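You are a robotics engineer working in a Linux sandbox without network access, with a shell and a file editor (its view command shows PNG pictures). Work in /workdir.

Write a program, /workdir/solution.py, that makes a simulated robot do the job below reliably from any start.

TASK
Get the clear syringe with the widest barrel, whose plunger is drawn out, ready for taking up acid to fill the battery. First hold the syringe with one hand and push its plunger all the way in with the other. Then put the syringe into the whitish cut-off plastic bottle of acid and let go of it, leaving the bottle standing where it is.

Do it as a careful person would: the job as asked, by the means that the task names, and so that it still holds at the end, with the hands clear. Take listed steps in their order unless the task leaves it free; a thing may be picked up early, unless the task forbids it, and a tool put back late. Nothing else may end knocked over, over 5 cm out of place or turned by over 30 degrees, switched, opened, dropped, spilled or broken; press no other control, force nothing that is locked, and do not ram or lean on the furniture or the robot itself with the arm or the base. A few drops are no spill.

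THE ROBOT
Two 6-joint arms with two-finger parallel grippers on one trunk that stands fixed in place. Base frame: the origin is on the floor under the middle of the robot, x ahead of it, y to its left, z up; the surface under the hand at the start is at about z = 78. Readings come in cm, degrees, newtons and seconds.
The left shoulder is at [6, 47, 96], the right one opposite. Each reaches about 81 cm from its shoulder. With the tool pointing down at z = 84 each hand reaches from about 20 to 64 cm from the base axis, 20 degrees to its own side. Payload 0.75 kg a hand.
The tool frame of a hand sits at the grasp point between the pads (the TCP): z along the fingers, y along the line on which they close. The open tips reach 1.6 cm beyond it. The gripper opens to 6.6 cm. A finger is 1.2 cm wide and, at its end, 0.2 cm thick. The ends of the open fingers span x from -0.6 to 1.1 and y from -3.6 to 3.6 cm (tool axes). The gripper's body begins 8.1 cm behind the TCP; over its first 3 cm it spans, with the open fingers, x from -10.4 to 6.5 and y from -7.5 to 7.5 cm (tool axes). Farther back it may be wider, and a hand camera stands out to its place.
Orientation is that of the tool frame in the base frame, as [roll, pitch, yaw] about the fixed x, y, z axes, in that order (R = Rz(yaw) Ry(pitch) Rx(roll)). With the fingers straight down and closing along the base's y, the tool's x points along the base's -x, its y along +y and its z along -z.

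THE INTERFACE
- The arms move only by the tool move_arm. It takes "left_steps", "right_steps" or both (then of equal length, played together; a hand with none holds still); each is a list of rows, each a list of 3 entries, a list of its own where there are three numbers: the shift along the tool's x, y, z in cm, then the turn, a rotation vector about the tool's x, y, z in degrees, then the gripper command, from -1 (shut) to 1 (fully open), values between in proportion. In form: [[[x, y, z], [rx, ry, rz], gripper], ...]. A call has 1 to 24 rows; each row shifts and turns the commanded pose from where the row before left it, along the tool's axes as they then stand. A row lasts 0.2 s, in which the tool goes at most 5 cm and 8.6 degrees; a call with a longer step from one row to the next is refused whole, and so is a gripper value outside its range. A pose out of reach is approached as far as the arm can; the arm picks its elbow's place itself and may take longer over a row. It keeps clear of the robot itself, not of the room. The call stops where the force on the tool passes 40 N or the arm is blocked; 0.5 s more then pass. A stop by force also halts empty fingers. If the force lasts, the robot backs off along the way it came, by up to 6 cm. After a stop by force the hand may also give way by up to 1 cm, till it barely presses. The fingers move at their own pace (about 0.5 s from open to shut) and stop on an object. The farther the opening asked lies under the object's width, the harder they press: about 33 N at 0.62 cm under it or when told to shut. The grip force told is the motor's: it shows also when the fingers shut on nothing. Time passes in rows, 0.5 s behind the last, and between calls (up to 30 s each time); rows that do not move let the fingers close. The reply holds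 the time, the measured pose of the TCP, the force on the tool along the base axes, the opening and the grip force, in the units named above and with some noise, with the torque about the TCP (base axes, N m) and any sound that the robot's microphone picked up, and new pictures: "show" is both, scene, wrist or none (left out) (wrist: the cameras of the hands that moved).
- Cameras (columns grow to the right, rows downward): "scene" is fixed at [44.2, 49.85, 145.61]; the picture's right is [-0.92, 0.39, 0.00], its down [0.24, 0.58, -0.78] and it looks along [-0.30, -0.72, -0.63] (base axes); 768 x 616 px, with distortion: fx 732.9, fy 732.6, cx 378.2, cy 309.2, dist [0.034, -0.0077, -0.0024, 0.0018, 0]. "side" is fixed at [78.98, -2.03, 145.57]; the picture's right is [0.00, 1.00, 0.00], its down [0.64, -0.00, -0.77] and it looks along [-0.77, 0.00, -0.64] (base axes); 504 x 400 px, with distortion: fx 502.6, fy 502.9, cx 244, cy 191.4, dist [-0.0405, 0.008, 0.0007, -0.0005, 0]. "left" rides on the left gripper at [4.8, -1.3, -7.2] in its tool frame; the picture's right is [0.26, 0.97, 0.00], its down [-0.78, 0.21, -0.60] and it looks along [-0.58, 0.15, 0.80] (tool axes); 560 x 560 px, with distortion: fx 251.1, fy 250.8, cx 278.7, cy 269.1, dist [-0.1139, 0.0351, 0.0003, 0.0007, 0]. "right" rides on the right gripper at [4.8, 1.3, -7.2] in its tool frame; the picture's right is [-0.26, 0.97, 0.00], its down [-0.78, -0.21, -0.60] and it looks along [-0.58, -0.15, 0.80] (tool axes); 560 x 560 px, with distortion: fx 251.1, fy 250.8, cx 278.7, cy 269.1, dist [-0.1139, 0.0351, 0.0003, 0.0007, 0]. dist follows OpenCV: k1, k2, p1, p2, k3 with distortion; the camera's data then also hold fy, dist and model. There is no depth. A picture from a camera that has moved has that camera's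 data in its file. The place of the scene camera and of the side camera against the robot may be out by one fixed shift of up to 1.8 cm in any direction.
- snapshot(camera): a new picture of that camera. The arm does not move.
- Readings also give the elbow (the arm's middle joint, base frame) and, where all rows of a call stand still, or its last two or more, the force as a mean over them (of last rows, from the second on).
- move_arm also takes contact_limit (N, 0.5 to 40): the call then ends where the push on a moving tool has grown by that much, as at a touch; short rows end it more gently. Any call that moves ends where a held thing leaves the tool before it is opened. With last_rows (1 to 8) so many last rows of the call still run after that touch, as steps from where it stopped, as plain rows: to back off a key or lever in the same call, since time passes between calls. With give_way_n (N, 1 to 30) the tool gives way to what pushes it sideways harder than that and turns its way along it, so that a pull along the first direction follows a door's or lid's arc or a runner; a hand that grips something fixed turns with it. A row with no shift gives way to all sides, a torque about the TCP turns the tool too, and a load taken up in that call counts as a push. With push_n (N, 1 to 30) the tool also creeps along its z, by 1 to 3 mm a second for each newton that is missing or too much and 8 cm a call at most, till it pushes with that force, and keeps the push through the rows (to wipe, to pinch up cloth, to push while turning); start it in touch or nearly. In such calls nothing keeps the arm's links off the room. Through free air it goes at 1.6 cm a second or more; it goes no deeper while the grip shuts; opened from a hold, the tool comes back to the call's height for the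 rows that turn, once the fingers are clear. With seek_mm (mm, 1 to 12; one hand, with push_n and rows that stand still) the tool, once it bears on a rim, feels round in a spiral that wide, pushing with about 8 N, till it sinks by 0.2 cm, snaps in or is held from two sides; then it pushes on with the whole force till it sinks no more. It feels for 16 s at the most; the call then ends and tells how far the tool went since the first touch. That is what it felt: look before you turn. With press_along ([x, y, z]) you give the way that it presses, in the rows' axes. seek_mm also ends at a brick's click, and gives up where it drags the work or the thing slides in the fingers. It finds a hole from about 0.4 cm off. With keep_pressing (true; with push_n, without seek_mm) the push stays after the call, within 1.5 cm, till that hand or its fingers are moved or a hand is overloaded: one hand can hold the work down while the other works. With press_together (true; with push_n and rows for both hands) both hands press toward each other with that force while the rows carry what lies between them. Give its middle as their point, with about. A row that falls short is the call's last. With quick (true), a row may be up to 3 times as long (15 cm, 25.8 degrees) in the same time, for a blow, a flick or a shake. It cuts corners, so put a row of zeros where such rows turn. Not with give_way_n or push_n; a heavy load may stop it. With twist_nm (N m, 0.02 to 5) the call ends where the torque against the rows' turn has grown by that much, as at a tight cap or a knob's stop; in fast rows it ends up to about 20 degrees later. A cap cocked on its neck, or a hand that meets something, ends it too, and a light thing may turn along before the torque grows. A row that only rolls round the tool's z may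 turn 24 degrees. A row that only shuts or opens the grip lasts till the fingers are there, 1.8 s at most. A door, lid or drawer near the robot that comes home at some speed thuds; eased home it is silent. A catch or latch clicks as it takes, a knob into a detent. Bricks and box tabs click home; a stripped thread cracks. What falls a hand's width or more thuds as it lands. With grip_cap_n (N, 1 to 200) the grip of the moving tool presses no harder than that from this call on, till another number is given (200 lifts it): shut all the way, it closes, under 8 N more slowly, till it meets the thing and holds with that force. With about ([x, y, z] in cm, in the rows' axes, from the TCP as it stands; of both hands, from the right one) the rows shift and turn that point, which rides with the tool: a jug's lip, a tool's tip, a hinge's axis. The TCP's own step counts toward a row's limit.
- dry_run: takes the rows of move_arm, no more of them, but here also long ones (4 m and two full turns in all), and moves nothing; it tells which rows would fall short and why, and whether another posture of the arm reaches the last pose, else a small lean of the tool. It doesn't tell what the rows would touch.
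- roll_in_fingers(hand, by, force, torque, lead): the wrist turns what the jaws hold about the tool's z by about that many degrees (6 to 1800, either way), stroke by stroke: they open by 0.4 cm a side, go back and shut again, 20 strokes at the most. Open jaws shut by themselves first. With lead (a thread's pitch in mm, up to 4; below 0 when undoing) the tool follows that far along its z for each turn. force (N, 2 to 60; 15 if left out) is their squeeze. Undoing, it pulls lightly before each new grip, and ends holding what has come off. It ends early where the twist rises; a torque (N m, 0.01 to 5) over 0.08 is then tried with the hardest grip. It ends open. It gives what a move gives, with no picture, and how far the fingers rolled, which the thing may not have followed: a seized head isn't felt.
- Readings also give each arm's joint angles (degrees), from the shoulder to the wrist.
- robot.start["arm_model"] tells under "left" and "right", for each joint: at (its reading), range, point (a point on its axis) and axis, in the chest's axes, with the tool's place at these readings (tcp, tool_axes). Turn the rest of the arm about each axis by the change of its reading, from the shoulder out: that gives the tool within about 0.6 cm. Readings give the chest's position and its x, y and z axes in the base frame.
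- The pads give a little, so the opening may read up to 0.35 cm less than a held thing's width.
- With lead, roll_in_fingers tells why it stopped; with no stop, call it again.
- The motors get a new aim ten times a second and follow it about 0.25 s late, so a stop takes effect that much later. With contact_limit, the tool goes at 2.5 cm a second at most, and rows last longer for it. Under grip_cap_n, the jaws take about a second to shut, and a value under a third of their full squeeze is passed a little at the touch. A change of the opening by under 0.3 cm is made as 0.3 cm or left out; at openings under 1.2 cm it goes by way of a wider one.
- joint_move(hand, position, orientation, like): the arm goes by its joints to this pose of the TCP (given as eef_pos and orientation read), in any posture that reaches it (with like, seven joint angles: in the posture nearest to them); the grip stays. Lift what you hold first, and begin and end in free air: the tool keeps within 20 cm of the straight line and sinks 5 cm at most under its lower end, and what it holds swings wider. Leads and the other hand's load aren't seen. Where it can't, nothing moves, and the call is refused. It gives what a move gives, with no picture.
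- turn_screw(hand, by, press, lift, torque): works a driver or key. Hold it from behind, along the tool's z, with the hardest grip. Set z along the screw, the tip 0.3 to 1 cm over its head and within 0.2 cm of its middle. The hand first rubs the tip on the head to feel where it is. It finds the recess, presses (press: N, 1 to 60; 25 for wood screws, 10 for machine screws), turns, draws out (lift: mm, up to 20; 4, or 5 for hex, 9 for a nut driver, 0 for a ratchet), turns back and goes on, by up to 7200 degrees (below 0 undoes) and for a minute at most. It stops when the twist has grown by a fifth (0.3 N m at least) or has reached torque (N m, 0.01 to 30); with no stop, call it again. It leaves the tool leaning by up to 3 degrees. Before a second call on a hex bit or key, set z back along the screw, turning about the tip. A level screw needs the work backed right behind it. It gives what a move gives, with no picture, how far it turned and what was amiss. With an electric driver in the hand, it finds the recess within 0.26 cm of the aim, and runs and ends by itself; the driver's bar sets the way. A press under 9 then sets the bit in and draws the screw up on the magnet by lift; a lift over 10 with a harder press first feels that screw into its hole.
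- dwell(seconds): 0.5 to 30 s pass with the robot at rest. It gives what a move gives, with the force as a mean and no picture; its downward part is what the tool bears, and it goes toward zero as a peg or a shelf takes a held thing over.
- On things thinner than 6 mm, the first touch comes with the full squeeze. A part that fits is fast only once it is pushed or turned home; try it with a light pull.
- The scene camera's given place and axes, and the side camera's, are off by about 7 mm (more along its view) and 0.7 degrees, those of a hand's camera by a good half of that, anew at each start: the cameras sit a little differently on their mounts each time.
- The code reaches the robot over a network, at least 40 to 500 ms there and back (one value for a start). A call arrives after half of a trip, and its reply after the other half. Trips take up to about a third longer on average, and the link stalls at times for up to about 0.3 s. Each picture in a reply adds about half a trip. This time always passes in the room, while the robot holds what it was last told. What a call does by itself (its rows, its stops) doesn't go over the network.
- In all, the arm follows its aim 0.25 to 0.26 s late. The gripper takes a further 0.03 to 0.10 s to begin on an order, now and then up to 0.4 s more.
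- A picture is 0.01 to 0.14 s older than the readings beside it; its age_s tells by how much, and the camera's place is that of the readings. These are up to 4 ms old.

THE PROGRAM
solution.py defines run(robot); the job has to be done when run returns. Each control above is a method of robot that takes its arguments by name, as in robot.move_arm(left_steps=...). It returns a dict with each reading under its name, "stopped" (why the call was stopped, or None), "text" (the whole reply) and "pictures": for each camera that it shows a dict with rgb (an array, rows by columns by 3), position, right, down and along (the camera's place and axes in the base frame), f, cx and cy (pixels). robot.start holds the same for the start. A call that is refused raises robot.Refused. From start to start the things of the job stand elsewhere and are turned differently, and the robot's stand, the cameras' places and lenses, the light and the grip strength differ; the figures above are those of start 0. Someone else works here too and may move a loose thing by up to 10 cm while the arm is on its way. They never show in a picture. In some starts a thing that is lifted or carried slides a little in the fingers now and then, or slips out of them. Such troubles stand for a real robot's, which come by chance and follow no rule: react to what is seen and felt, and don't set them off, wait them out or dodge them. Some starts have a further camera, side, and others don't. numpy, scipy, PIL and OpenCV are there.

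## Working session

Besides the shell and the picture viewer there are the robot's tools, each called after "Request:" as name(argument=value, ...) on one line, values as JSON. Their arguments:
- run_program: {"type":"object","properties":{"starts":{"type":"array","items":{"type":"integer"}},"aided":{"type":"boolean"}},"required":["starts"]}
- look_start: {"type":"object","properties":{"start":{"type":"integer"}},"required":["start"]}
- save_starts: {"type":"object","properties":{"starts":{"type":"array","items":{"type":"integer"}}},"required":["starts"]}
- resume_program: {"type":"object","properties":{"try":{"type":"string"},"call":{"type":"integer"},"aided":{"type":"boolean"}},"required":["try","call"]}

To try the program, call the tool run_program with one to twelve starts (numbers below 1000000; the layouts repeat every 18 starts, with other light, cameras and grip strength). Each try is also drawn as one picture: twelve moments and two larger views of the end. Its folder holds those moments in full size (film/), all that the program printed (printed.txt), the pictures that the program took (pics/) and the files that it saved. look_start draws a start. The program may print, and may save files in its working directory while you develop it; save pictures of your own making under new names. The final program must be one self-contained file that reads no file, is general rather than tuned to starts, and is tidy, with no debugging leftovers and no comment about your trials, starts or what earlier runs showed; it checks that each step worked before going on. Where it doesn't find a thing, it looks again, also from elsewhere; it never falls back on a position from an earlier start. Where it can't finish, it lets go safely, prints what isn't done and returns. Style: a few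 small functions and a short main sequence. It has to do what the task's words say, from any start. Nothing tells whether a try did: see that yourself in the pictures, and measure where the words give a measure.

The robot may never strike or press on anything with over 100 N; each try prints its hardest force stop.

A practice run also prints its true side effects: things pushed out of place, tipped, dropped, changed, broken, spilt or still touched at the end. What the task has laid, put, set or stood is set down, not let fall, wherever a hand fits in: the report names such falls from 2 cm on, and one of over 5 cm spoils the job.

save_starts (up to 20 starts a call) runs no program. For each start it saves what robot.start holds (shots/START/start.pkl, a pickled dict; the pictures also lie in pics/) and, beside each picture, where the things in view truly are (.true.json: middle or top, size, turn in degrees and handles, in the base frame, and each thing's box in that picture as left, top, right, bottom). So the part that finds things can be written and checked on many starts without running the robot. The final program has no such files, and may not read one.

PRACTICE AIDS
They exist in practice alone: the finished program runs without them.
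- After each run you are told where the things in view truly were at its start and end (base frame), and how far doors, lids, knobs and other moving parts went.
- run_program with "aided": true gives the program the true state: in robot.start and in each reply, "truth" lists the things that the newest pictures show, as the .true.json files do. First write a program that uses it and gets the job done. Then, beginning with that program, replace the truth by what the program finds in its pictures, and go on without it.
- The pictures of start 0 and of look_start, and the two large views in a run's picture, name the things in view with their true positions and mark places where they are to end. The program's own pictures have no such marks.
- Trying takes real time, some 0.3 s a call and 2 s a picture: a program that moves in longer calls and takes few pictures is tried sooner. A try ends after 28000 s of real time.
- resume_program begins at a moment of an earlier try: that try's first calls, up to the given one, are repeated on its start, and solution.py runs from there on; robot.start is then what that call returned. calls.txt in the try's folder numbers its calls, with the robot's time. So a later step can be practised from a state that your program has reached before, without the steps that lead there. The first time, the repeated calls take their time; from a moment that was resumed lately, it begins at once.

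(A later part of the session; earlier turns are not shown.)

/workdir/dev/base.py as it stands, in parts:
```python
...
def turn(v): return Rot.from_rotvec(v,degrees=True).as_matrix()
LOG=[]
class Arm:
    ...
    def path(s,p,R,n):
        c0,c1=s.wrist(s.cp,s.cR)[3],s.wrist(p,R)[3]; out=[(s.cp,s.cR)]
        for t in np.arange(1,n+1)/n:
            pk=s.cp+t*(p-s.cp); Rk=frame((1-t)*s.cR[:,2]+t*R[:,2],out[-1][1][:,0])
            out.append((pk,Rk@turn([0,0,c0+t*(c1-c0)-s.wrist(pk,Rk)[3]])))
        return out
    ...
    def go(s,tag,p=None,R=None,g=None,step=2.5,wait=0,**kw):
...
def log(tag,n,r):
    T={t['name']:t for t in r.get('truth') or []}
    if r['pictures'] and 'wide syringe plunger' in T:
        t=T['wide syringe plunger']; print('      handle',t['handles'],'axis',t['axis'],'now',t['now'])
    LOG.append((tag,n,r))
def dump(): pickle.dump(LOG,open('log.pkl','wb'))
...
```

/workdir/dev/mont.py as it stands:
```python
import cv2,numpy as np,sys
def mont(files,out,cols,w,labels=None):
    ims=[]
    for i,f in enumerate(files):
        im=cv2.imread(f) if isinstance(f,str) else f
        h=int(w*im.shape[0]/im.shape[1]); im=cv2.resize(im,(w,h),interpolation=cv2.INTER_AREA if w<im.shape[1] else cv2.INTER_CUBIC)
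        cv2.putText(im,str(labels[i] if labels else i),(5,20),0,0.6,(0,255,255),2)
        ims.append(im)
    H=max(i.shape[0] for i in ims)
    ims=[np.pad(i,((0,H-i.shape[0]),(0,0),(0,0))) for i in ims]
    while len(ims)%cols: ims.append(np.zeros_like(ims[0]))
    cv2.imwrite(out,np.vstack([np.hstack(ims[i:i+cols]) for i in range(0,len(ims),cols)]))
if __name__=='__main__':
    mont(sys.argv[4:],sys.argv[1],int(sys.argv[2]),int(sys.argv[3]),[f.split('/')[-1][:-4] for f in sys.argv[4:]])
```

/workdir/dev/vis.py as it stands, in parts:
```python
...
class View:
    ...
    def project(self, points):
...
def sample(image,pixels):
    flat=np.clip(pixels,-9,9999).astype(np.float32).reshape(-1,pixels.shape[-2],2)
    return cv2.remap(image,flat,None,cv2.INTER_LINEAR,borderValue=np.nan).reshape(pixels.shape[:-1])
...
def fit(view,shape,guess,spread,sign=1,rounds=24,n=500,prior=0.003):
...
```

View /workdir/dev/a.png

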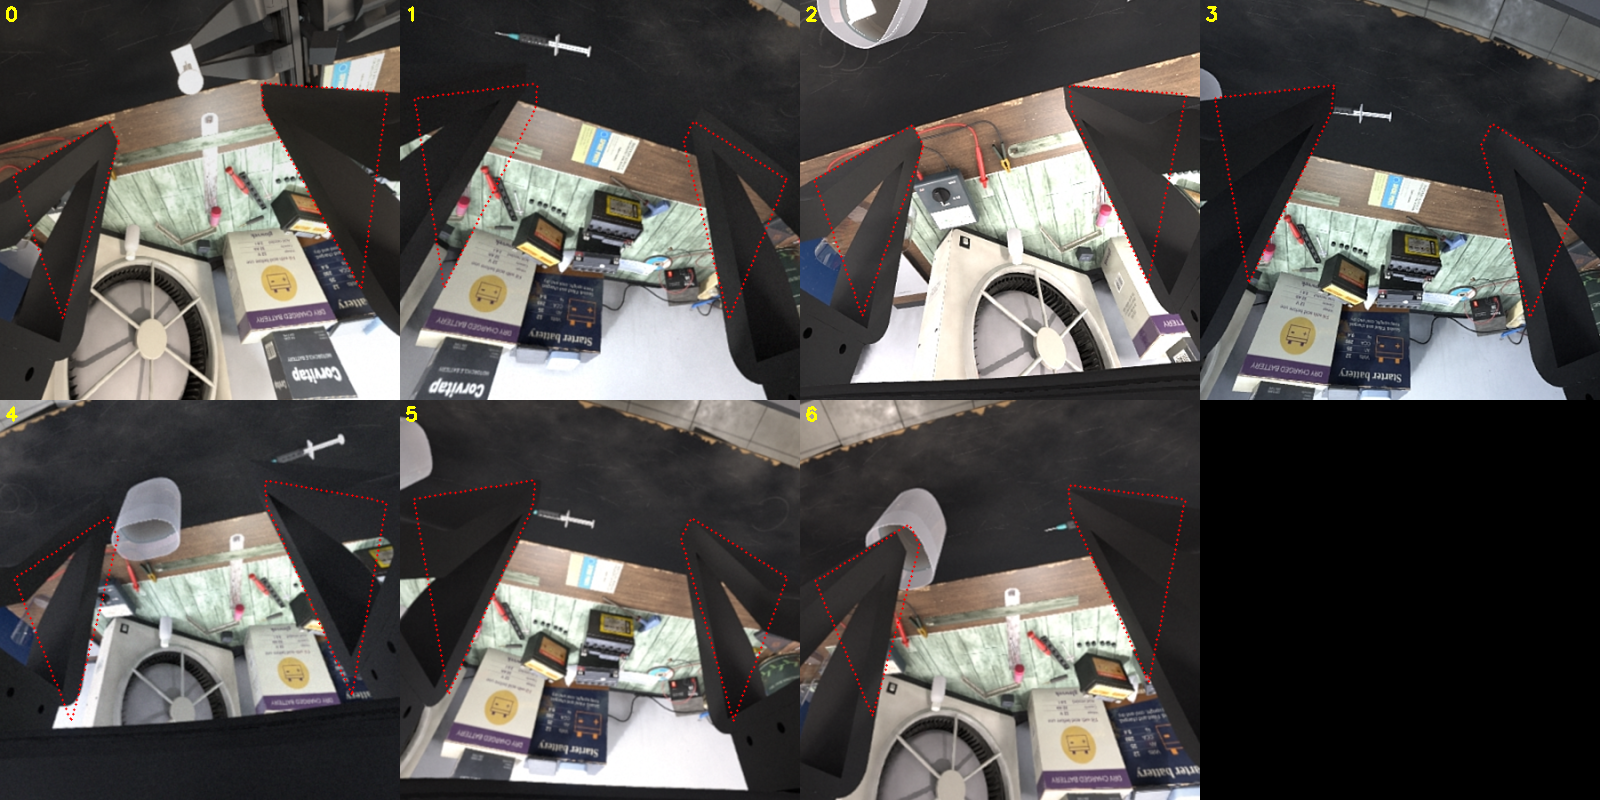

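```bash
cd /workdir && cat > dev/e4.py <<'E'
def run(robot):
    try: run2(robot)
    finally: dump()
def run2(robot):
    LOG.append(('start','',robot.start))
    for A in Arm(robot,'left'),Arm(robot,'right'):
        w=A.cp-20*A.cR[:,2]; R0=A.cR.copy()
        for g,ts in [(1,[15,30,45]),(-0.2,[45,30,15])]:
            for t in ts:
                R=turn([0,-t,0])@R0
                A.go('tilt',w+20*R[:,2],R,g=g,wait=2,show='wrist')
E
cat dev/base.py dev/e4.py > solution.py
```

```text
(no output)
```

Request:
run_program(starts=[4,2,7,16], aided=true)

```text
start 4: the program ran to its end; ended at 19 s after 12 calls; force stops 0; side effects: none; picture: runs/005_start4/film.png
truly, at the start (base frame, cm): wide syringe middle [43.2, 4.9, 78.7], turned 112.0 degrees; wide syringe plunger middle [45.8, -1.4, 78.9], slid to 3.5 (shut 0.0, open 4.2); cut-off plastic bottle middle [29.8, -12.1, 84.3], turned 44.0 degrees; blue and yellow business card middle [56.8, 15.2, 78.0], turned 1.0 degrees; white business card middle [56.8, 20.8, 78.0], turned 1.0 degrees; voltmeter clip middle [62.2, -27.0, 78.5], turned 5.0 degrees; tarnished steel ruler middle [61.8, -10.0, 78.1], turned -91.0 degrees
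truly, at the end (base frame, cm): wide syringe middle [43.2, 4.9, 78.7], turned 112.0 degrees; wide syringe plunger middle [45.8, -1.4, 78.9], slid to 3.5 (shut 0.0, open 4.2); cut-off plastic bottle middle [29.8, -12.1, 84.3], turned 44.0 degrees; blue and yellow business card middle [56.8, 15.2, 78.0], turned 1.0 degrees; voltmeter clip middle [62.2, -27.0, 78.5], turned 5.0 degrees; white business card middle [56.8, 20.8, 78.0], turned 1.0 degrees; tarnished steel ruler middle [61.8, -10.0, 78.1], turned -91.0 degrees; voltmeter clip jaw middle [62.1, -28.0, 78.5], turned to -0.0 degrees (shut 0.0, open 27.0); red test probe middle [63.9, -32.3, 78.8], turned -8.0 degrees; black meter lead middle [55.1, -42.2, 78.3]
truly, parts that move: wide syringe plunger slides from 0 (shut) to 42 (open) mm: 35 at the start, 35 to 35 on the way, 35 at the end; voltmeter clip jaw turns from 0 (shut) to 27 (open) degrees: -0 at the start, -0 to -0 on the way, -0 at the end; voltmeter dial turns from 0 (shut) to 55 (open) degrees: 0 at the start, 0 to 0 on the way, 0 at the end
 0.6  -0.05] F [-8.51, 13.97, -8.72] w 6.6 0.0 q [ 61.   22.5  52.7 -25.6  90.6  57.5] None
      handle [[46.8, -3.7, 78.9]] axis [0.38, -0.92, 0.02] now 3.5
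tilt left t 4.8 p [ 42.13   7.1  114.71] err [-0.23  0.07  0.01] rot [ 0.07  0.7  -0.03] F [-4.22, 7.21, -3.45] w 6.6 0.1 q [ 61.   22.5  52.7 -38.2  82.7  58.6] None
      handle [[46.8, -3.7, 78.9]] axis [0.38, -0.92, 0.02] now 3.5
tilt left t 6.3 p [ 42.28   6.98 114.66] err [-0.08 -0.05 -0.04] rot [-0.14  0.2   0.06] F [2.36, -6.43, 5.95] w 2.59 0.0 q [ 61.   22.5  53.1 -38.6  82.   59.1] None
      handle [[46.8, -3.7, 78.9]] axis [0.38, -0.92, 0.02] now 3.5
tilt left t 7.9 p [ 38.23   6.94 111.61] err [ 0.03 -0.09  0.06] rot [-0.26 -0.2  -0.15] F [-1.25, 2.53, -2.65] w 2.59 0.0 q [ 61.   22.5  53.  -26.   89.5  57.9] None
      handle [[46.8, -3.7, 78.9]] axis [0.38, -0.92, 0.02] now 3.5
tilt left t 9.5 p [ 33.26   7.03 109.61] err [-0.1   0.    0.02] rot [ 0.1   0.2  -0.17] F [-6.46, 12.56, -10.28] w 2.59 0.1 q [ 61.   22.5  53.  -13.   98.   58.3] None
      handle [[46.8, -3.7, 78.9]] axis [0.38, -0.92, 0.02] now 3.5
tilt right t 11.1 p [ 35.25 -18.42 109.68] err [-0.24 -0.03 -0.04] rot [ 0.   0.6 -0.1] F [-3.13, -3.49, -2.42] w 6.6 0.0 q [ 49.6   3.9  79.3 -10.9  88.3  49.3] None
      handle [[46.8, -3.7, 78.9]] axis [0.38, -0.92, 0.02] now 3.5
tilt right t 12.8 p [ 40.14 -18.34 111.61] err [-0.19  0.05 -0.06] rot [-0.   0.6  0.2] F [2.03, 2.62, 2.91] w 6.6 0.1 q [ 49.7   3.9  79.2 -22.4  78.4  50.5] None
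      handle [[46.8, -3.7, 78.9]] axis [0.38, -0.92, 0.02] now 3.5
tilt right t 14.4 p [ 44.39 -18.33 114.76] err [-0.11  0.06 -0.05] rot [0.29 0.3  0.08] F [0.79, 1.23, 1.74] w 6.6 0.1 q [ 49.7   3.9  79.2 -35.   69.   54.5] None
      handle [[46.8, -3.7, 78.9]] axis [0.38, -0.92, 0.02] now 3.5
tilt right t 15.8 p [ 44.36 -18.38 114.73] err [-0.14  0.01 -0.08] rot [ 0.07  0.4  -0.03] F [-5.41, -6.45, -6.62] w 2.59 0.2 q [ 49.7   3.9  79.3 -35.   69.2  54.4] None
      handle [[46.8, -3.7, 78.9]] axis [0.38, -0.92, 0.02] now 3.5
tilt right t 17.4 p [ 40.35 -18.35 111.73] err [0.02 0.04 0.06] rot [ 0.09 -0.2   0.15] F [-2.82, -2.97, -3.86] w 2.59 0.1 q [ 49.7   3.9  79.2 -23.   77.9  50.7] None
      handle [[46.8, -3.7, 78.9]] axis [0.38, -0.92, 0.02] now 3.5
tilt right t 19.0 p [ 35.54 -18.29 109.76] err [0.05 0.1  0.04] rot [ 0.29 -0.3   0.08] F [1.21, 2.51, 1.23] w 2.59 0.0 q [ 49.7   3.9  79.2 -11.4  87.4  49.2] None
      handle [[46.8, -3.7, 78.9]] axis [0.38, -0.92, 0.02] now 3.5

start 2: the program ran to its end; ended at 25 s after 12 calls; force stops 0; side effects: none; picture: runs/005_start2/film.png
truly, at the start (base frame, cm): wide syringe middle [35.9, -4.4, 78.7], turned -82.0 degrees; wide syringe plunger middle [34.9, 2.3, 78.9], slid to 3.5 (shut 0.0, open 4.2); cut-off plastic bottle middle [28.1, -39.8, 84.3], turned 130.0 degrees; voltmeter clip middle [57.2, -32.0, 78.5], turned 5.0 degrees; voltmeter clip jaw middle [57.1, -33.0, 78.5], turned to -0.0 degrees (shut 0.0, open 27.0); black meter lead middle [50.1, -47.2, 78.3]; red test probe middle [58.9, -37.3, 78.8], turned -8.0 degrees; blue and yellow business card middle [51.9, 10.1, 78.0], turned 0.0 degrees; voltmeter dial middle [60.2, -46.0, 81.5], turned to 0.0 degrees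 (shut 0.0, open 55.0); white business card middle [51.8, 15.7, 78.0], turned 0.0 degrees; tarnished steel ruler middle [56.8, -15.0, 78.1], turned -91.0 degrees; red probe lead middle [50.3, -53.0, 78.2]; needle voltmeter middle [62.8, -46.0, 79.7], turned -90.0 degrees
truly, at the end (base frame, cm): wide syringe middle [35.9, -4.4, 78.7], turned -82.0 degrees; wide syringe plunger middle [34.9, 2.3, 78.9], slid to 3.5 (shut 0.0, open 4.2); cut-off plastic bottle middle [28.1, -39.8, 84.3], turned 130.0 degrees; voltmeter clip middle [57.2, -32.0, 78.5], turned 5.0 degrees; voltmeter clip jaw middle [57.1, -33.0, 78.5], turned to -0.0 degrees (shut 0.0, open 27.0); red test probe middle [58.9, -37.3, 78.8], turned -8.0 degrees; black meter lead middle [50.1, -47.2, 78.3]; blue and yellow business card middle [51.9, 10.1, 78.0], turned 0.0 degrees; voltmeter dial middle [60.2, -46.0, 81.5], turned to 0.0 degrees (shut 0.0, open 55.0); white business card middle [51.8, 15.7, 78.0], turned 0.0 degrees; tarnished steel ruler middle [56.8, -15.0, 78.1], turned -91.0 degrees; red probe lead middle [50.3, -53.0, 78.2]; needle voltmeter middle [62.8, -46.0, 79.7], turned -90.0 degrees; bright steel ruler middle [64.8, -13.1, 78.0], turned 172.0 degrees; small white bottle cap middle [78.5, -35.5, 85.7], turned -90.0 degrees; open motorcycle battery middle [66.1, 19.7, 82.4], turned -91.0 degrees
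truly, parts that move: wide syringe plunger slides from 0 (shut) to 42 (open) mm: 35 at the start, 35 to 35 on the way, 35 at the end; voltmeter clip jaw turns from 0 (shut) to 27 (open) degrees: -0 at the start, -0 to -0 on the way, -0 at the end; voltmeter dial turns from 0 (shut) to 55 (open) degrees: 0 at the start, 0 to 0 on the way, 0 at the end; fan switch turns from -12 (shut) to 12 (open) degrees: -12 at the start, -12 to -12 on the way, -12 at the end; fan wheel turns from 0 (shut) to 360 (open) degrees: -0 at the start, -0 to -0 on the way, -0 at the end
26  0.15 -0.05] rot [0.3  0.7  0.18] F [-3.27, 4.6, -2.24] w 6.61 0.1 q [ 61.1  23.2  51.9 -25.6  91.   57.7] None
      handle [[34.5, 4.8, 78.9]] axis [-0.14, 0.99, 0.02] now 3.5
tilt left t 6.0 p [ 42.32   6.64 114.62] err [-0.11 -0.13 -0.05] rot [-0.21  0.3  -0.17] F [3.16, -6.69, 5.67] w 6.61 0.0 q [ 61.1  23.2  52.  -38.4  82.2  58.7] None
      handle [[34.5, 4.8, 78.9]] axis [-0.14, 0.99, 0.02] now 3.5
tilt left t 7.8 p [ 42.33   6.65 114.41] err [-0.1  -0.12 -0.26] rot [-0.07  0.4  -0.23] F [3.02, -7.15, 4.71] w 2.59 0.1 q [ 61.1  23.2  52.4 -38.4  82.1  58.8] None
      handle [[34.5, 4.8, 78.9]] axis [-0.14, 0.99, 0.02] now 3.5
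tilt left t 9.9 p [ 38.25   6.83 111.39] err [-0.02  0.06 -0.13] rot [ 0.21 -0.    0.33] F [-6.1, 12.35, -9.6] w 2.59 0.1 q [ 61.1  23.2  52.3 -26.2  90.2  58. ] None
      handle [[34.5, 4.8, 78.9]] axis [-0.14, 0.99, 0.02] now 3.5
tilt left t 11.9 p [ 33.49   6.68 109.78] err [ 0.06 -0.09  0.22] rot [-0.22 -0.3  -0.35] F [1.99, -3.36, 2.18] w 2.59 0.1 q [ 61.1  23.2  51.6 -13.3  98.1  58. ] None
      handle [[34.5, 4.8, 78.9]] axis [-0.14, 0.99, 0.02] now 3.5
tilt right t 14.1 p [ 42.65 -29.94 109.79] err [-0.06 -0.05  0.01] rot [-0.17  0.2   0.05] F [-0.23, 0.4, 0.74] w 6.61 0.0 q [28.5  0.6 83.2 -7.3 83.8 28.4] None
      handle [[34.5, 4.8, 78.9]] axis [-0.14, 0.99, 0.02] now 3.5
tilt right t 16.1 p [ 47.36 -29.89 111.62] err [-0.19  0.   -0.11] rot [-0.13  0.7   0.22] F [-0.18, -0.45, 0.39] w 6.61 0.0 q [ 28.5   0.6  83.2 -14.5  71.2  29.9] None
      handle [[34.5, 4.8, 78.9]] axis [-0.14, 0.99, 0.02] now 3.5
tilt right t 18.3 p [ 51.59 -29.85 114.77] err [-0.13  0.04 -0.1 ] rot [-0.07  0.5   0.19] F [6.21, 3.56, 5.4] w 6.61 0.0 q [ 28.5   0.6  83.2 -23.3  58.2  33.8] None
      handle [[34.5, 4.8, 78.9]] axis [-0.14, 0.99, 0.02] now 3.5
tilt right t 20.2 p [ 51.6  -29.84 114.77] err [-0.12  0.05 -0.1 ] rot [-0.    0.5   0.26] F [4.37, 3.8, 4.51] w 2.59 0.1 q [ 28.5   0.6  83.2 -23.3  58.2  33.8] None
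      handle [[34.5, 4.8, 78.9]] axis [-0.14, 0.99, 0.02] now 3.5
tilt right t 22.3 p [ 47.6  -29.84 111.78] err [0.05 0.05 0.05] rot [ 0.14 -0.2   0.06] F [0.67, 0.47, -0.79] w 2.59 0.1 q [ 28.5   0.6  83.3 -14.8  70.3  30.3] None
      handle [[34.5, 4.8, 78.9]] axis [-0.14, 0.99, 0.02] now 3.5
tilt right t 24.4 p [ 42.86 -29.86 109.81] err [0.15 0.03 0.03] rot [ 0.12 -0.4  -0.07] F [1.9, 0.55, 0.23] w 2.59 0.0 q [28.5  0.6 83.3 -7.4 83.2 28.6] None
      handle [[34.5, 4.8, 78.9]] axis [-0.14, 0.99, 0.02] now 3.5

start 7: the program ran to its end; ended at 23 s after 12 calls; force stops 0; side effects: none; picture: runs/005_start7/film.png
truly, at the start (base frame, cm): wide syringe middle [41.2, 3.3, 78.7], turned -82.0 degrees; wide syringe plunger middle [40.3, 10.0, 78.9], slid to 3.5 (shut 0.0, open 4.2); cut-off plastic bottle middle [42.9, -19.7, 84.3], turned -85.0 degrees; blue and yellow business card middle [56.9, 15.1, 78.0], turned 0.0 degrees; white business card middle [56.8, 20.7, 78.0], turned 0.0 degrees
truly, at the end (base frame, cm): wide syringe middle [41.2, 3.3, 78.7], turned -82.0 degrees; wide syringe plunger middle [40.3, 10.0, 78.9], slid to 3.5 (shut 0.0, open 4.2); cut-off plastic bottle middle [42.9, -19.7, 84.3], turned -85.0 degrees; blue and yellow business card middle [56.9, 15.1, 78.0], turned 0.0 degrees; white business card middle [56.8, 20.7, 78.0], turned 0.0 degrees; tarnished steel ruler middle [61.8, -10.0, 78.1], turned -91.0 degrees
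truly, parts that move: wide syringe plunger slides from 0 (shut) to 42 (open) mm: 35 at the start, 35 to 35 on the way, 35 at the end
.05  0.4  -0.01] F [-7.38, 11.88, -6.95] w 6.6 0.0 q [ 59.8  11.8  68.  -25.4  85.6  58.5] None
      handle [[40.0, 12.5, 78.9]] axis [-0.14, 0.99, 0.02] now 3.5
tilt left t 5.7 p [ 40.93  11.32 115.09] err [ 0.03 -0.06  0.31] rot [-0.28  0.   -0.14] F [1.56, -4.33, 5.79] w 6.6 0.1 q [ 59.8  11.8  68.3 -38.7  77.4  60.9] None
      handle [[40.0, 12.5, 78.9]] axis [-0.14, 0.99, 0.02] now 3.5
tilt left t 7.4 p [ 40.94  11.27 115.  ] err [ 0.04 -0.11  0.22] rot [-0.28  0.   -0.24] F [4.03, -8.83, 9.06] w 2.6 0.0 q [ 59.8  11.8  68.4 -38.7  77.3  60.9] None
      handle [[40.0, 12.5, 78.9]] axis [-0.14, 0.99, 0.02] now 3.5
tilt left t 9.4 p [ 36.77  11.22 111.88] err [ 0.03 -0.16  0.25] rot [-0.57 -0.1   0.09] F [2.13, -3.07, 2.5] w 2.6 0.1 q [ 59.8  11.8  68.4 -25.6  84.8  59.1] None
      handle [[40.0, 12.5, 78.9]] axis [-0.14, 0.99, 0.02] now 3.5
tilt left t 11.4 p [ 31.97  11.25 109.72] err [ 0.07 -0.13  0.05] rot [-0.32 -0.1   0.02] F [3.66, -6.42, 5.22] w 2.6 0.0 q [ 59.8  11.8  68.8 -13.   92.3  58.5] None
      handle [[40.0, 12.5, 78.9]] axis [-0.14, 0.99, 0.02] now 3.5
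tilt right t 13.3 p [ 32.07 -10.39 109.63] err [-0.17  0.06  0.03] rot [ 0.12  0.5  -0.07] F [-0.62, 0.11, 0.89] w 6.6 0.2 q [ 60.   13.8  66.  -12.4  93.5  58.6] None
      handle [[40.0, 12.5, 78.9]] axis [-0.14, 0.99, 0.02] now 3.5
tilt right t 15.3 p [ 36.99 -10.46 111.71] err [-0.09 -0.01  0.16] rot [0.05 0.4  0.21] F [2.08, 4.58, 4.32] w 6.6 0.0 q [ 59.9  13.8  65.7 -25.2  85.8  58.3] None
      handle [[40.0, 12.5, 78.9]] axis [-0.14, 0.99, 0.02] now 3.5
tilt right t 17.3 p [ 41.18 -10.43 114.43] err [-0.07  0.02 -0.26] rot [-0.15  0.4   0.22] F [6.13, 9.79, 7.42] w 6.6 0.0 q [ 59.9  13.8  66.4 -38.4  77.8  60.7] None
      handle [[40.0, 12.5, 78.9]] axis [-0.14, 0.99, 0.02] now 3.5
tilt right t 19.1 p [ 41.18 -10.43 114.43] err [-0.07  0.02 -0.26] rot [-0.15  0.4   0.22] F [3.84, 5.73, 2.76] w 2.6 0.1 q [ 59.9  13.8  66.4 -38.4  77.8  60.7] None
      handle [[40.0, 12.5, 78.9]] axis [-0.14, 0.99, 0.02] now 3.5
tilt right t 21.1 p [ 36.97 -10.51 111.4 ] err [-0.11 -0.06 -0.15] rot [-0.3   0.1  -0.18] F [-4.47, -9.2, -8.66] w 2.6 0.0 q [ 60.1  13.8  66.4 -25.8  85.6  59. ] None
      handle [[40.0, 12.5, 78.9]] axis [-0.14, 0.99, 0.02] now 3.5
tilt right t 23.1 p [ 32.13 -10.34 109.52] err [-0.11  0.11 -0.08] rot [ 0.12  0.   -0.07] F [0.67, 1.04, -0.07] w 2.6 0.1 q [ 60.2  13.8  66.3 -12.8  93.   58.7] None
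      handle [[40.0, 12.5, 78.9]] axis [-0.14, 0.99, 0.02] now 3.5

start 16: the program ran to its end; ended at 22 s after 12 calls; force stops 0; side effects: none; picture: runs/005_start16/film.png
truly, at the start (base frame, cm): wide syringe middle [53.2, 8.9, 78.7], turned -7.0 degrees; wide syringe plunger middle [46.5, 9.6, 78.9], slid to 3.5 (shut 0.0, open 4.2); cut-off plastic bottle middle [60.3, -11.7, 84.3], turned -73.0 degrees
truly, at the end (base frame, cm): wide syringe middle [53.2, 8.9, 78.7], turned -7.0 degrees; wide syringe plunger middle [46.5, 9.6, 78.9], slid to 3.5 (shut 0.0, open 4.2); cut-off plastic bottle middle [60.3, -11.7, 84.3], turned -73.0 degrees
truly, parts that move: wide syringe plunger slides from 0 (shut) to 42 (open) mm: 35 at the start, 35 to 35 on the way, 35 at the end
  0.4  -0.2 ] F [2.87, -4.66, 6.16] w 6.59 0.1 q [ 49.3   2.5  81.  -22.2  77.6  50.4] None
      handle [[44.0, 9.9, 78.9]] axis [-0.99, 0.12, 0.02] now 3.5
tilt left t 5.3 p [ 44.03  19.08 114.73] err [-0.08  0.09 -0.1 ] rot [-0.07  0.5   0.03] F [-0.11, -0.37, 1.95] w 6.59 0.0 q [ 49.3   2.5  81.  -34.7  68.8  54.2] None
      handle [[44.0, 9.9, 78.9]] axis [-0.99, 0.12, 0.02] now 3.5
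tilt left t 7.0 p [ 44.08  19.03 114.77] err [-0.03  0.04 -0.06] rot [-0.29  0.3   0.02] F [2.72, -3.91, 5.21] w 2.61 0.0 q [ 49.3   2.5  81.  -34.8  68.6  54.4] None
      handle [[44.0, 9.9, 78.9]] axis [-0.99, 0.12, 0.02] now 3.5
tilt left t 8.8 p [ 39.94  18.99 111.71] err [-0.    0.    0.02] rot [-0.17  0.1  -0.1 ] F [-4.97, 5.14, -5.9] w 2.61 0.0 q [ 49.4   2.5  81.  -22.6  77.6  50.6] None
      handle [[44.0, 9.9, 78.9]] axis [-0.99, 0.12, 0.02] now 3.5
tilt left t 10.7 p [ 35.09  19.01 109.77] err [-0.01  0.02  0.03] rot [-0.1   0.   -0.03] F [-2.55, 3.3, -3.56] w 2.61 0.1 q [ 49.4   2.5  81.  -11.2  87.4  49.1] None
      handle [[44.0, 9.9, 78.9]] axis [-0.99, 0.12, 0.02] now 3.5
tilt right t 12.5 p [ 31.91 -11.07 112.08] err [-0.13 -0.04  0.  ] rot [-0.07  0.3  -0.22] F [4.06, 8.55, 7.02] w 6.59 0.0 q [ 59.9  13.6  61.6 -12.8  98.   57.5] None
      handle [[44.0, 9.9, 78.9]] axis [-0.99, 0.12, 0.02] now 3.5
tilt right t 14.3 p [ 36.71 -11.07 114.  ] err [-0.17 -0.04 -0.04] rot [-0.21  0.4  -0.03] F [-0.81, -0.24, 0.32] w 6.59 0.0 q [ 59.9  13.6  61.6 -25.3  90.   56.6] None
      handle [[44.0, 9.9, 78.9]] axis [-0.99, 0.12, 0.02] now 3.5
tilt right t 16.1 p [ 40.91 -11.01 117.13] err [-0.13  0.02 -0.06] rot [-0.22  0.4   0.15] F [0.75, 2.94, 2.89] w 6.59 0.0 q [ 59.9  13.6  61.6 -37.9  81.7  57.5] None
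      handle [[44.0, 9.9, 78.9]] axis [-0.99, 0.12, 0.02] now 3.5
tilt right t 17.8 p [ 40.94 -11.04 117.12] err [-0.1  -0.01 -0.07] rot [-0.15  0.5   0.12] F [-2.03, -1.01, -0.66] w 2.61 0.1 q [ 59.8  13.6  61.6 -37.8  81.7  57.5] None
      handle [[44.0, 9.9, 78.9]] axis [-0.99, 0.12, 0.02] now 3.5
tilt right t 19.6 p [ 36.9  -10.89 114.02] err [ 0.02  0.14 -0.02] rot [ 0.31 -0.2   0.06] F [4.0, 6.37, 4.21] w 2.61 0.1 q [ 59.9  13.6  61.7 -25.6  89.1  56.8] None
      handle [[44.0, 9.9, 78.9]] axis [-0.99, 0.12, 0.02] now 3.5
tilt right t 21.4 p [ 32.07 -10.93 112.04] err [ 0.03  0.1  -0.04] rot [ 0.12 -0.1   0.13] F [1.74, 3.27, 1.44] w 2.61 0.0 q [ 59.9  13.6  61.7 -12.9  97.4  57.2] None
      handle [[44.0, 9.9, 78.9]] axis [-0.99, 0.12, 0.02] now 3.5
```

```bash
cd /workdir && cat > dev/t5.py <<'E'
import sys,pickle,time; sys.path.insert(0,'dev')
from vis import *
from mont import mont
ims=[]
for s,h,idx in [(2,'right',[7,8,9]),(2,'right',[10,11,12])]:
    L=pickle.load(open(f'runs/005_start{s}/log.pkl','rb'))
    im=np.max([L[i][2]['pictures'][h]['rgb'] for i in idx],0)[...,::-1].copy()
    m=(cv2.GaussianBlur(im,(0,0),1).mean(2)>95).astype(np.uint8); m=cv2.morphologyEx(m,cv2.MORPH_CLOSE,np.ones((5,5)))
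    big=cv2.resize(im,None,fx=1.6,fy=1.6,interpolation=cv2.INTER_CUBIC)
    for c in cv2.findContours(m,cv2.RETR_EXTERNAL,cv2.CHAIN_APPROX_NONE)[0]:
        if cv2.contourArea(c)>150:
            for q in cv2.approxPolyDP(c,1.8,True)[:,0]:
                if q[1]>180:
                    t=tuple((q*1.6).astype(int)); cv2.circle(big,t,3,(0,0,255),-1); cv2.putText(big,f'{q[0]},{q[1]}',t,0,0.4,(0,255,0),1)
    ims.append(big[250:800])
mont(ims,'dev/a.png',2,896)
E
python3 dev/t5.py
```

```text
(no output)
```

View /workdir/dev/a.png

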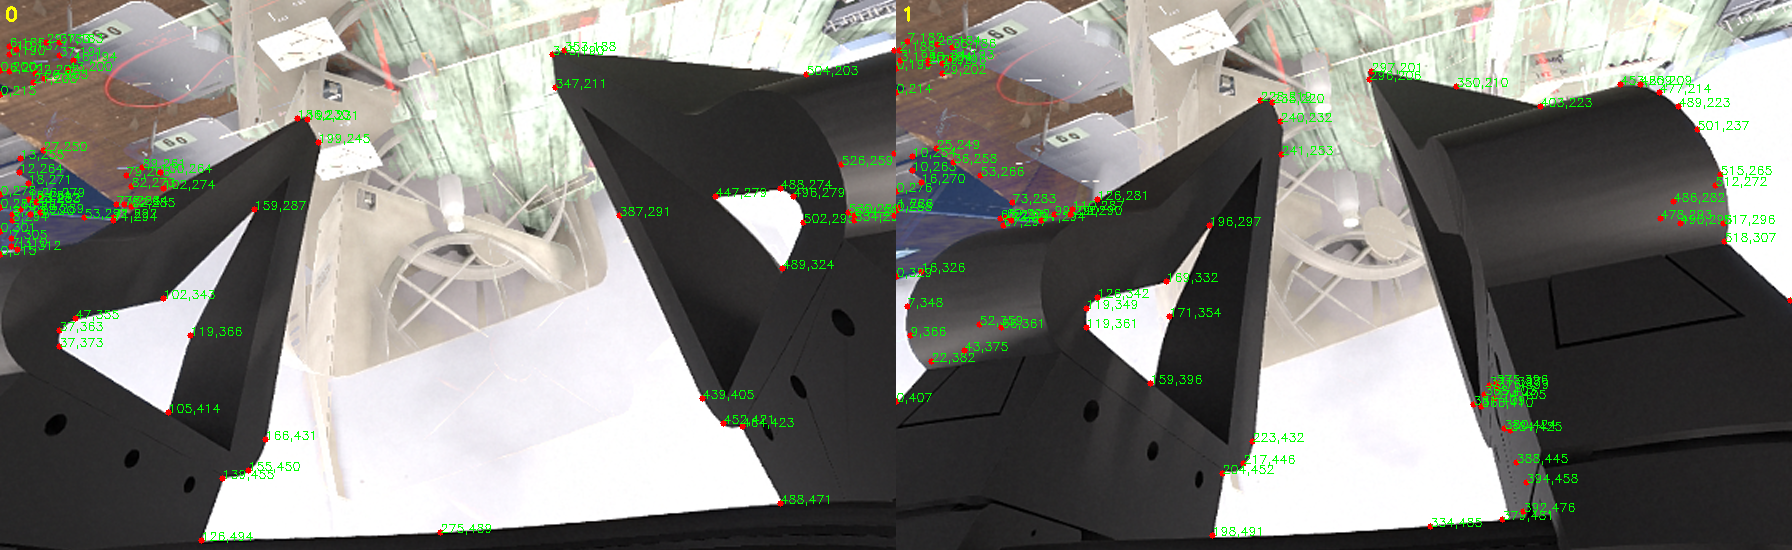

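```bash
cd /workdir && cat > dev/t6.py <<'E'
import sys,pickle,time; sys.path.insert(0,'dev')
import vis
from vis import *
from mont import mont
from scipy.optimize import least_squares
def pose(r,h): return np.array(r[h+'_eef_pos']),Rotation.from_euler('xyz',r[h+'_orientation'],degrees=True).as_matrix(),r[h+'_grip_width']/2
L=pickle.load(open(f'runs/005_start2/log.pkl','rb'))
obs={(9,1):[(504,203),(353,188),(345,190),(347,211),(439,405),(452,421),(464,423)],(9,-1):[(72,292),(186,230),(192,231),(201,253),(166,431),(155,450),(139,455)],
(10,1):[(403,223),None,(297,201),None,None,None,None],(10,-1):[(110,289),(228,219),(235,220),(241,243),(223,432),(215,448),(204,452)]}
def res(x):
    V=x[1:].reshape(-1,3);o=[]
    for (i,s),px in obs.items():
        r=L[i][2];p,R,w=pose(r,'right');v=VS[i]
        for a,b in zip(V,px):
            if b: o+=list(v.project(p+R@((a+[0,w,0])*[1,s,1]+[0,x[0],0]))-b)
    return o
VS={i:View(L[i][2]['pictures']['right']) for i in (9,10)}
s=least_squares(res,np.zeros(22)); V=s.x[1:].reshape(-1,3); print(s.x[0],V,np.std(s.fun))
V-=[(V[2,0]+V[3,0])/2,0,(V[2,2]+V[3,2])/2-1.6]; V=V[[0,2,3,4,5,6]]
def lines(parts,count=160):
    corners=np.vstack(parts);mix=np.eye(len(corners));W=[];N=[];n=len(parts[0])
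    for k in (0,n):
        for a in range(k,k+n-1):
            d=corners[a+1]-corners[a];l=np.linalg.norm(d)
            for t in np.linspace(0.15,0.85,int(3+l/12)): W.append((1-t)*mix[a]+t*mix[a+1]);N.append([d[1]/l,-d[0]/l])
    return np.array(W),np.array(N)
vis.outline=lines
S=[]
for st in (4,2,7,16):
    L=pickle.load(open(f'runs/005_start{st}/log.pkl','rb'))
    for h,idx in [('left',[1,2,3]),('left',[4,5,6]),('right',[7,8,9]),('right',[10,11,12])]:
        r=L[idx[-1]][2]; pic=dict(r['pictures'][h],rgb=np.max([L[i][2]['pictures'][h]['rgb'] for i in idx],0)); S.append((st,h,View(pic),*pose(r,h)))
def mk(p,R,w):
    def shape(P):
        Vs=V+(P[:,3:].reshape(len(P),-1,3) if P.shape[1]>3 else 0)
        return [(((Vs+[0,w,0])*[1,s,1]+P[:,None,:3])@R.T+p)[:,::-s] for s in (-1,1)]
    return shape
for it in range(4):
    D=[];Q=[]
    for st,h,v,p,R,w in S:
        q,sc=fit(v,mk(p,R,w),[0,0,0],[.35]*3,sign=-1,rounds=14); Q.append(q)
        if it==3: print(st,h,w,q,round(sc,2))
        if w>3: D.append(fit(v,mk(p,R,w),[*q]+[0]*V.size,[1e-4]*3+[.03]*V.size,sign=-1,rounds=25,prior=0.001)[0][3:])
    V+=np.mean(D,0).reshape(-1,3)
print(V, np.mean(Q,0))
E
python3 dev/t6.py
```

```text
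-0.5119815782234346 [[ 1.69  2.59 -2.13]
 [ 0.84  0.38  2.68]
 [ 0.82  0.07  2.59]
 [-0.09  0.01  2.23]
 [-2.74  0.79 -4.34]
 [-2.48  0.82 -4.88]
 [-1.9   0.82 -5.16]] 2.695508235953162
4 left 3.3 [-0.03 -0.23  0.6 ] 0.79
4 left 1.295 [-0.1  -0.19  0.62] 0.77
4 right 3.3 [ 0.68  0.03 -0.29] 0.76
4 right 1.295 [ 0.63  0.06 -0.28] 0.76
2 left 3.305 [ 1.1  -0.67 -0.46] 0.64
2 left 1.295 [ 1.   -0.66 -0.06] 0.64
2 right 3.305 [ 0.43 -0.52  0.78] 0.82
2 right 1.295 [ 0.41 -0.52  0.73] 0.8
7 left 3.3 [ 0.49 -0.02 -0.16] 0.78
7 left 1.3 [0.37 0.06 0.12] 0.73
7 right 3.3 [ 0.18 -0.32  1.05] 0.81
7 right 1.3 [ 0.16 -0.33  1.05] 0.78
16 left 3.295 [-0.24  0.39  0.99] 0.71
16 left 1.305 [-0.28  0.4   1.02] 0.66
16 right 3.295 [ 0.39 -0.51  0.06] 0.76
16 right 1.305 [ 0.31 -0.5   0.06] 0.73
[[ 1.3   2.55 -2.94]
 [ 0.52  0.05  1.82]
 [-0.42  0.02  1.48]
 [-3.11  0.78 -5.18]
 [-2.87  0.77 -5.69]
 [-2.26  0.82 -5.95]] [ 0.35 -0.22  0.36]
```

```bash
cd /workdir && cat >> dev/t6.py <<'E'
print('bundle')
Q=np.array(Q); X0=np.r_[V.ravel(),np.c_[(Q[::2]+Q[1::2])/2,np.zeros((8,3))].ravel()]
def proj(X,k):
    st,h,v,p,R,w=S[k];Vs=X[:18].reshape(-1,3);c=X[18:].reshape(-1,6)[k//2];cam=(v.place-p)@R
    return [v.project((((Vs+[0,w,0])*[1,s,1]+c[:3]-cam)@turn(c[3:]).T+cam)@R.T+p)[::-s] for s in (-1,1)]
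X=X0.copy()
for it in range(5):
    M=[]
    for k in range(16):
        parts=proj(X,k);W,N=lines(parts);px=W@np.vstack(parts);rng=6 if it<2 else 3;t=np.arange(-rng,rng+.01,.1)
        P=px[:,None]+t[:,None]*N[:,None];im=np.log(S[k][2].light+40)
        g=np.nan_to_num(sample(im,P+N[:,None])-sample(im,P-N[:,None]));ok=g.max(1)>0.25
        M.append((W[ok],N[ok],P[np.arange(len(P)),g.argmax(1)][ok]))
    def res(X):
        return np.concatenate([((W@np.vstack(proj(X,k))-E)*N).sum(1) for k,(W,N,E) in enumerate(M)]+[X[18:].reshape(-1,6)[:,3:].ravel()/0.2,(X[:18]-X0[:18])*1.0,[50*(X[3]+X[6]),50*(X[5]+X[8]-3.2)]])
    s=least_squares(res,X,loss='soft_l1',f_scale=0.5);X=s.x;print(np.median(np.abs(s.fun)),np.std(s.fun))
print(X[:18].reshape(-1,3));print(X[18:].reshape(-1,6),X[18:].reshape(-1,6).mean(0))
V=X[:18].reshape(-1,3)
for st,h,v,p,R,w in S:
    q,sc=fit(v,mk(p,R,w),[0,0,0],[.4]*3,sign=-1,rounds=16,prior=0.001);print(st,h,w,q,round(sc,2))
E
python3 dev/t6.py | sed -n '/bundle/,$p'
```

```text
bundle
0.39985859795983303 0.935785073953234
0.3806023780691188 1.001316271576151
0.3759673993287296 0.8106940745676382
0.366998948430162 0.8150925364556455
0.3680227620575736 0.8459998625106641
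[[ 1.25  2.11 -2.75]
 [ 0.49  0.02  1.55]
 [-0.49  0.05  1.65]
 [-3.08  0.71 -5.29]
 [-2.89  0.72 -5.69]
 [-1.03  0.73 -6.61]]
[[ 0.11 -0.17  0.63  0.1  -0.23  0.36]
 [ 0.8   0.12 -0.21  0.35 -0.39  0.25]
 [ 1.2  -0.69 -0.4  -0.02  0.17 -0.04]
 [ 0.52 -0.5   0.78  0.1   0.22 -0.15]
 [ 0.6   0.03 -0.11  0.07  0.08  0.34]
 [ 0.33 -0.29  1.1   0.02 -0.33  0.06]
 [-0.14  0.33  1.    0.37  0.03 -0.42]
 [ 0.47 -0.45  0.09  0.08  0.01  0.17]] [ 0.49 -0.2   0.36  0.13 -0.05  0.07]
4 left 3.3 [ 0.07 -0.24  0.63] 0.71
4 left 1.295 [ 0.06 -0.21  0.64] 0.73
4 right 3.3 [ 0.78  0.05 -0.25] 0.64
4 right 1.295 [ 0.74  0.07 -0.19] 0.71
2 left 3.305 [ 1.2  -0.68 -0.4 ] 0.59
2 left 1.295 [ 1.13 -0.68 -0.09] 0.59
2 right 3.305 [ 0.54 -0.5   0.78] 0.73
2 right 1.295 [ 0.56 -0.49  0.73] 0.76
7 left 3.3 [ 0.6  -0.03 -0.1 ] 0.67
7 left 1.3 [0.49 0.04 0.2 ] 0.72
7 right 3.3 [ 0.29 -0.3   1.05] 0.74
7 right 1.3 [ 0.3  -0.31  1.07] 0.74
16 left 3.295 [-0.12  0.37  0.99] 0.67
16 left 1.305 [-0.11  0.36  1.04] 0.69
16 right 3.295 [ 0.49 -0.5   0.1 ] 0.68
16 right 1.305 [ 0.45 -0.48  0.11] 0.7
```

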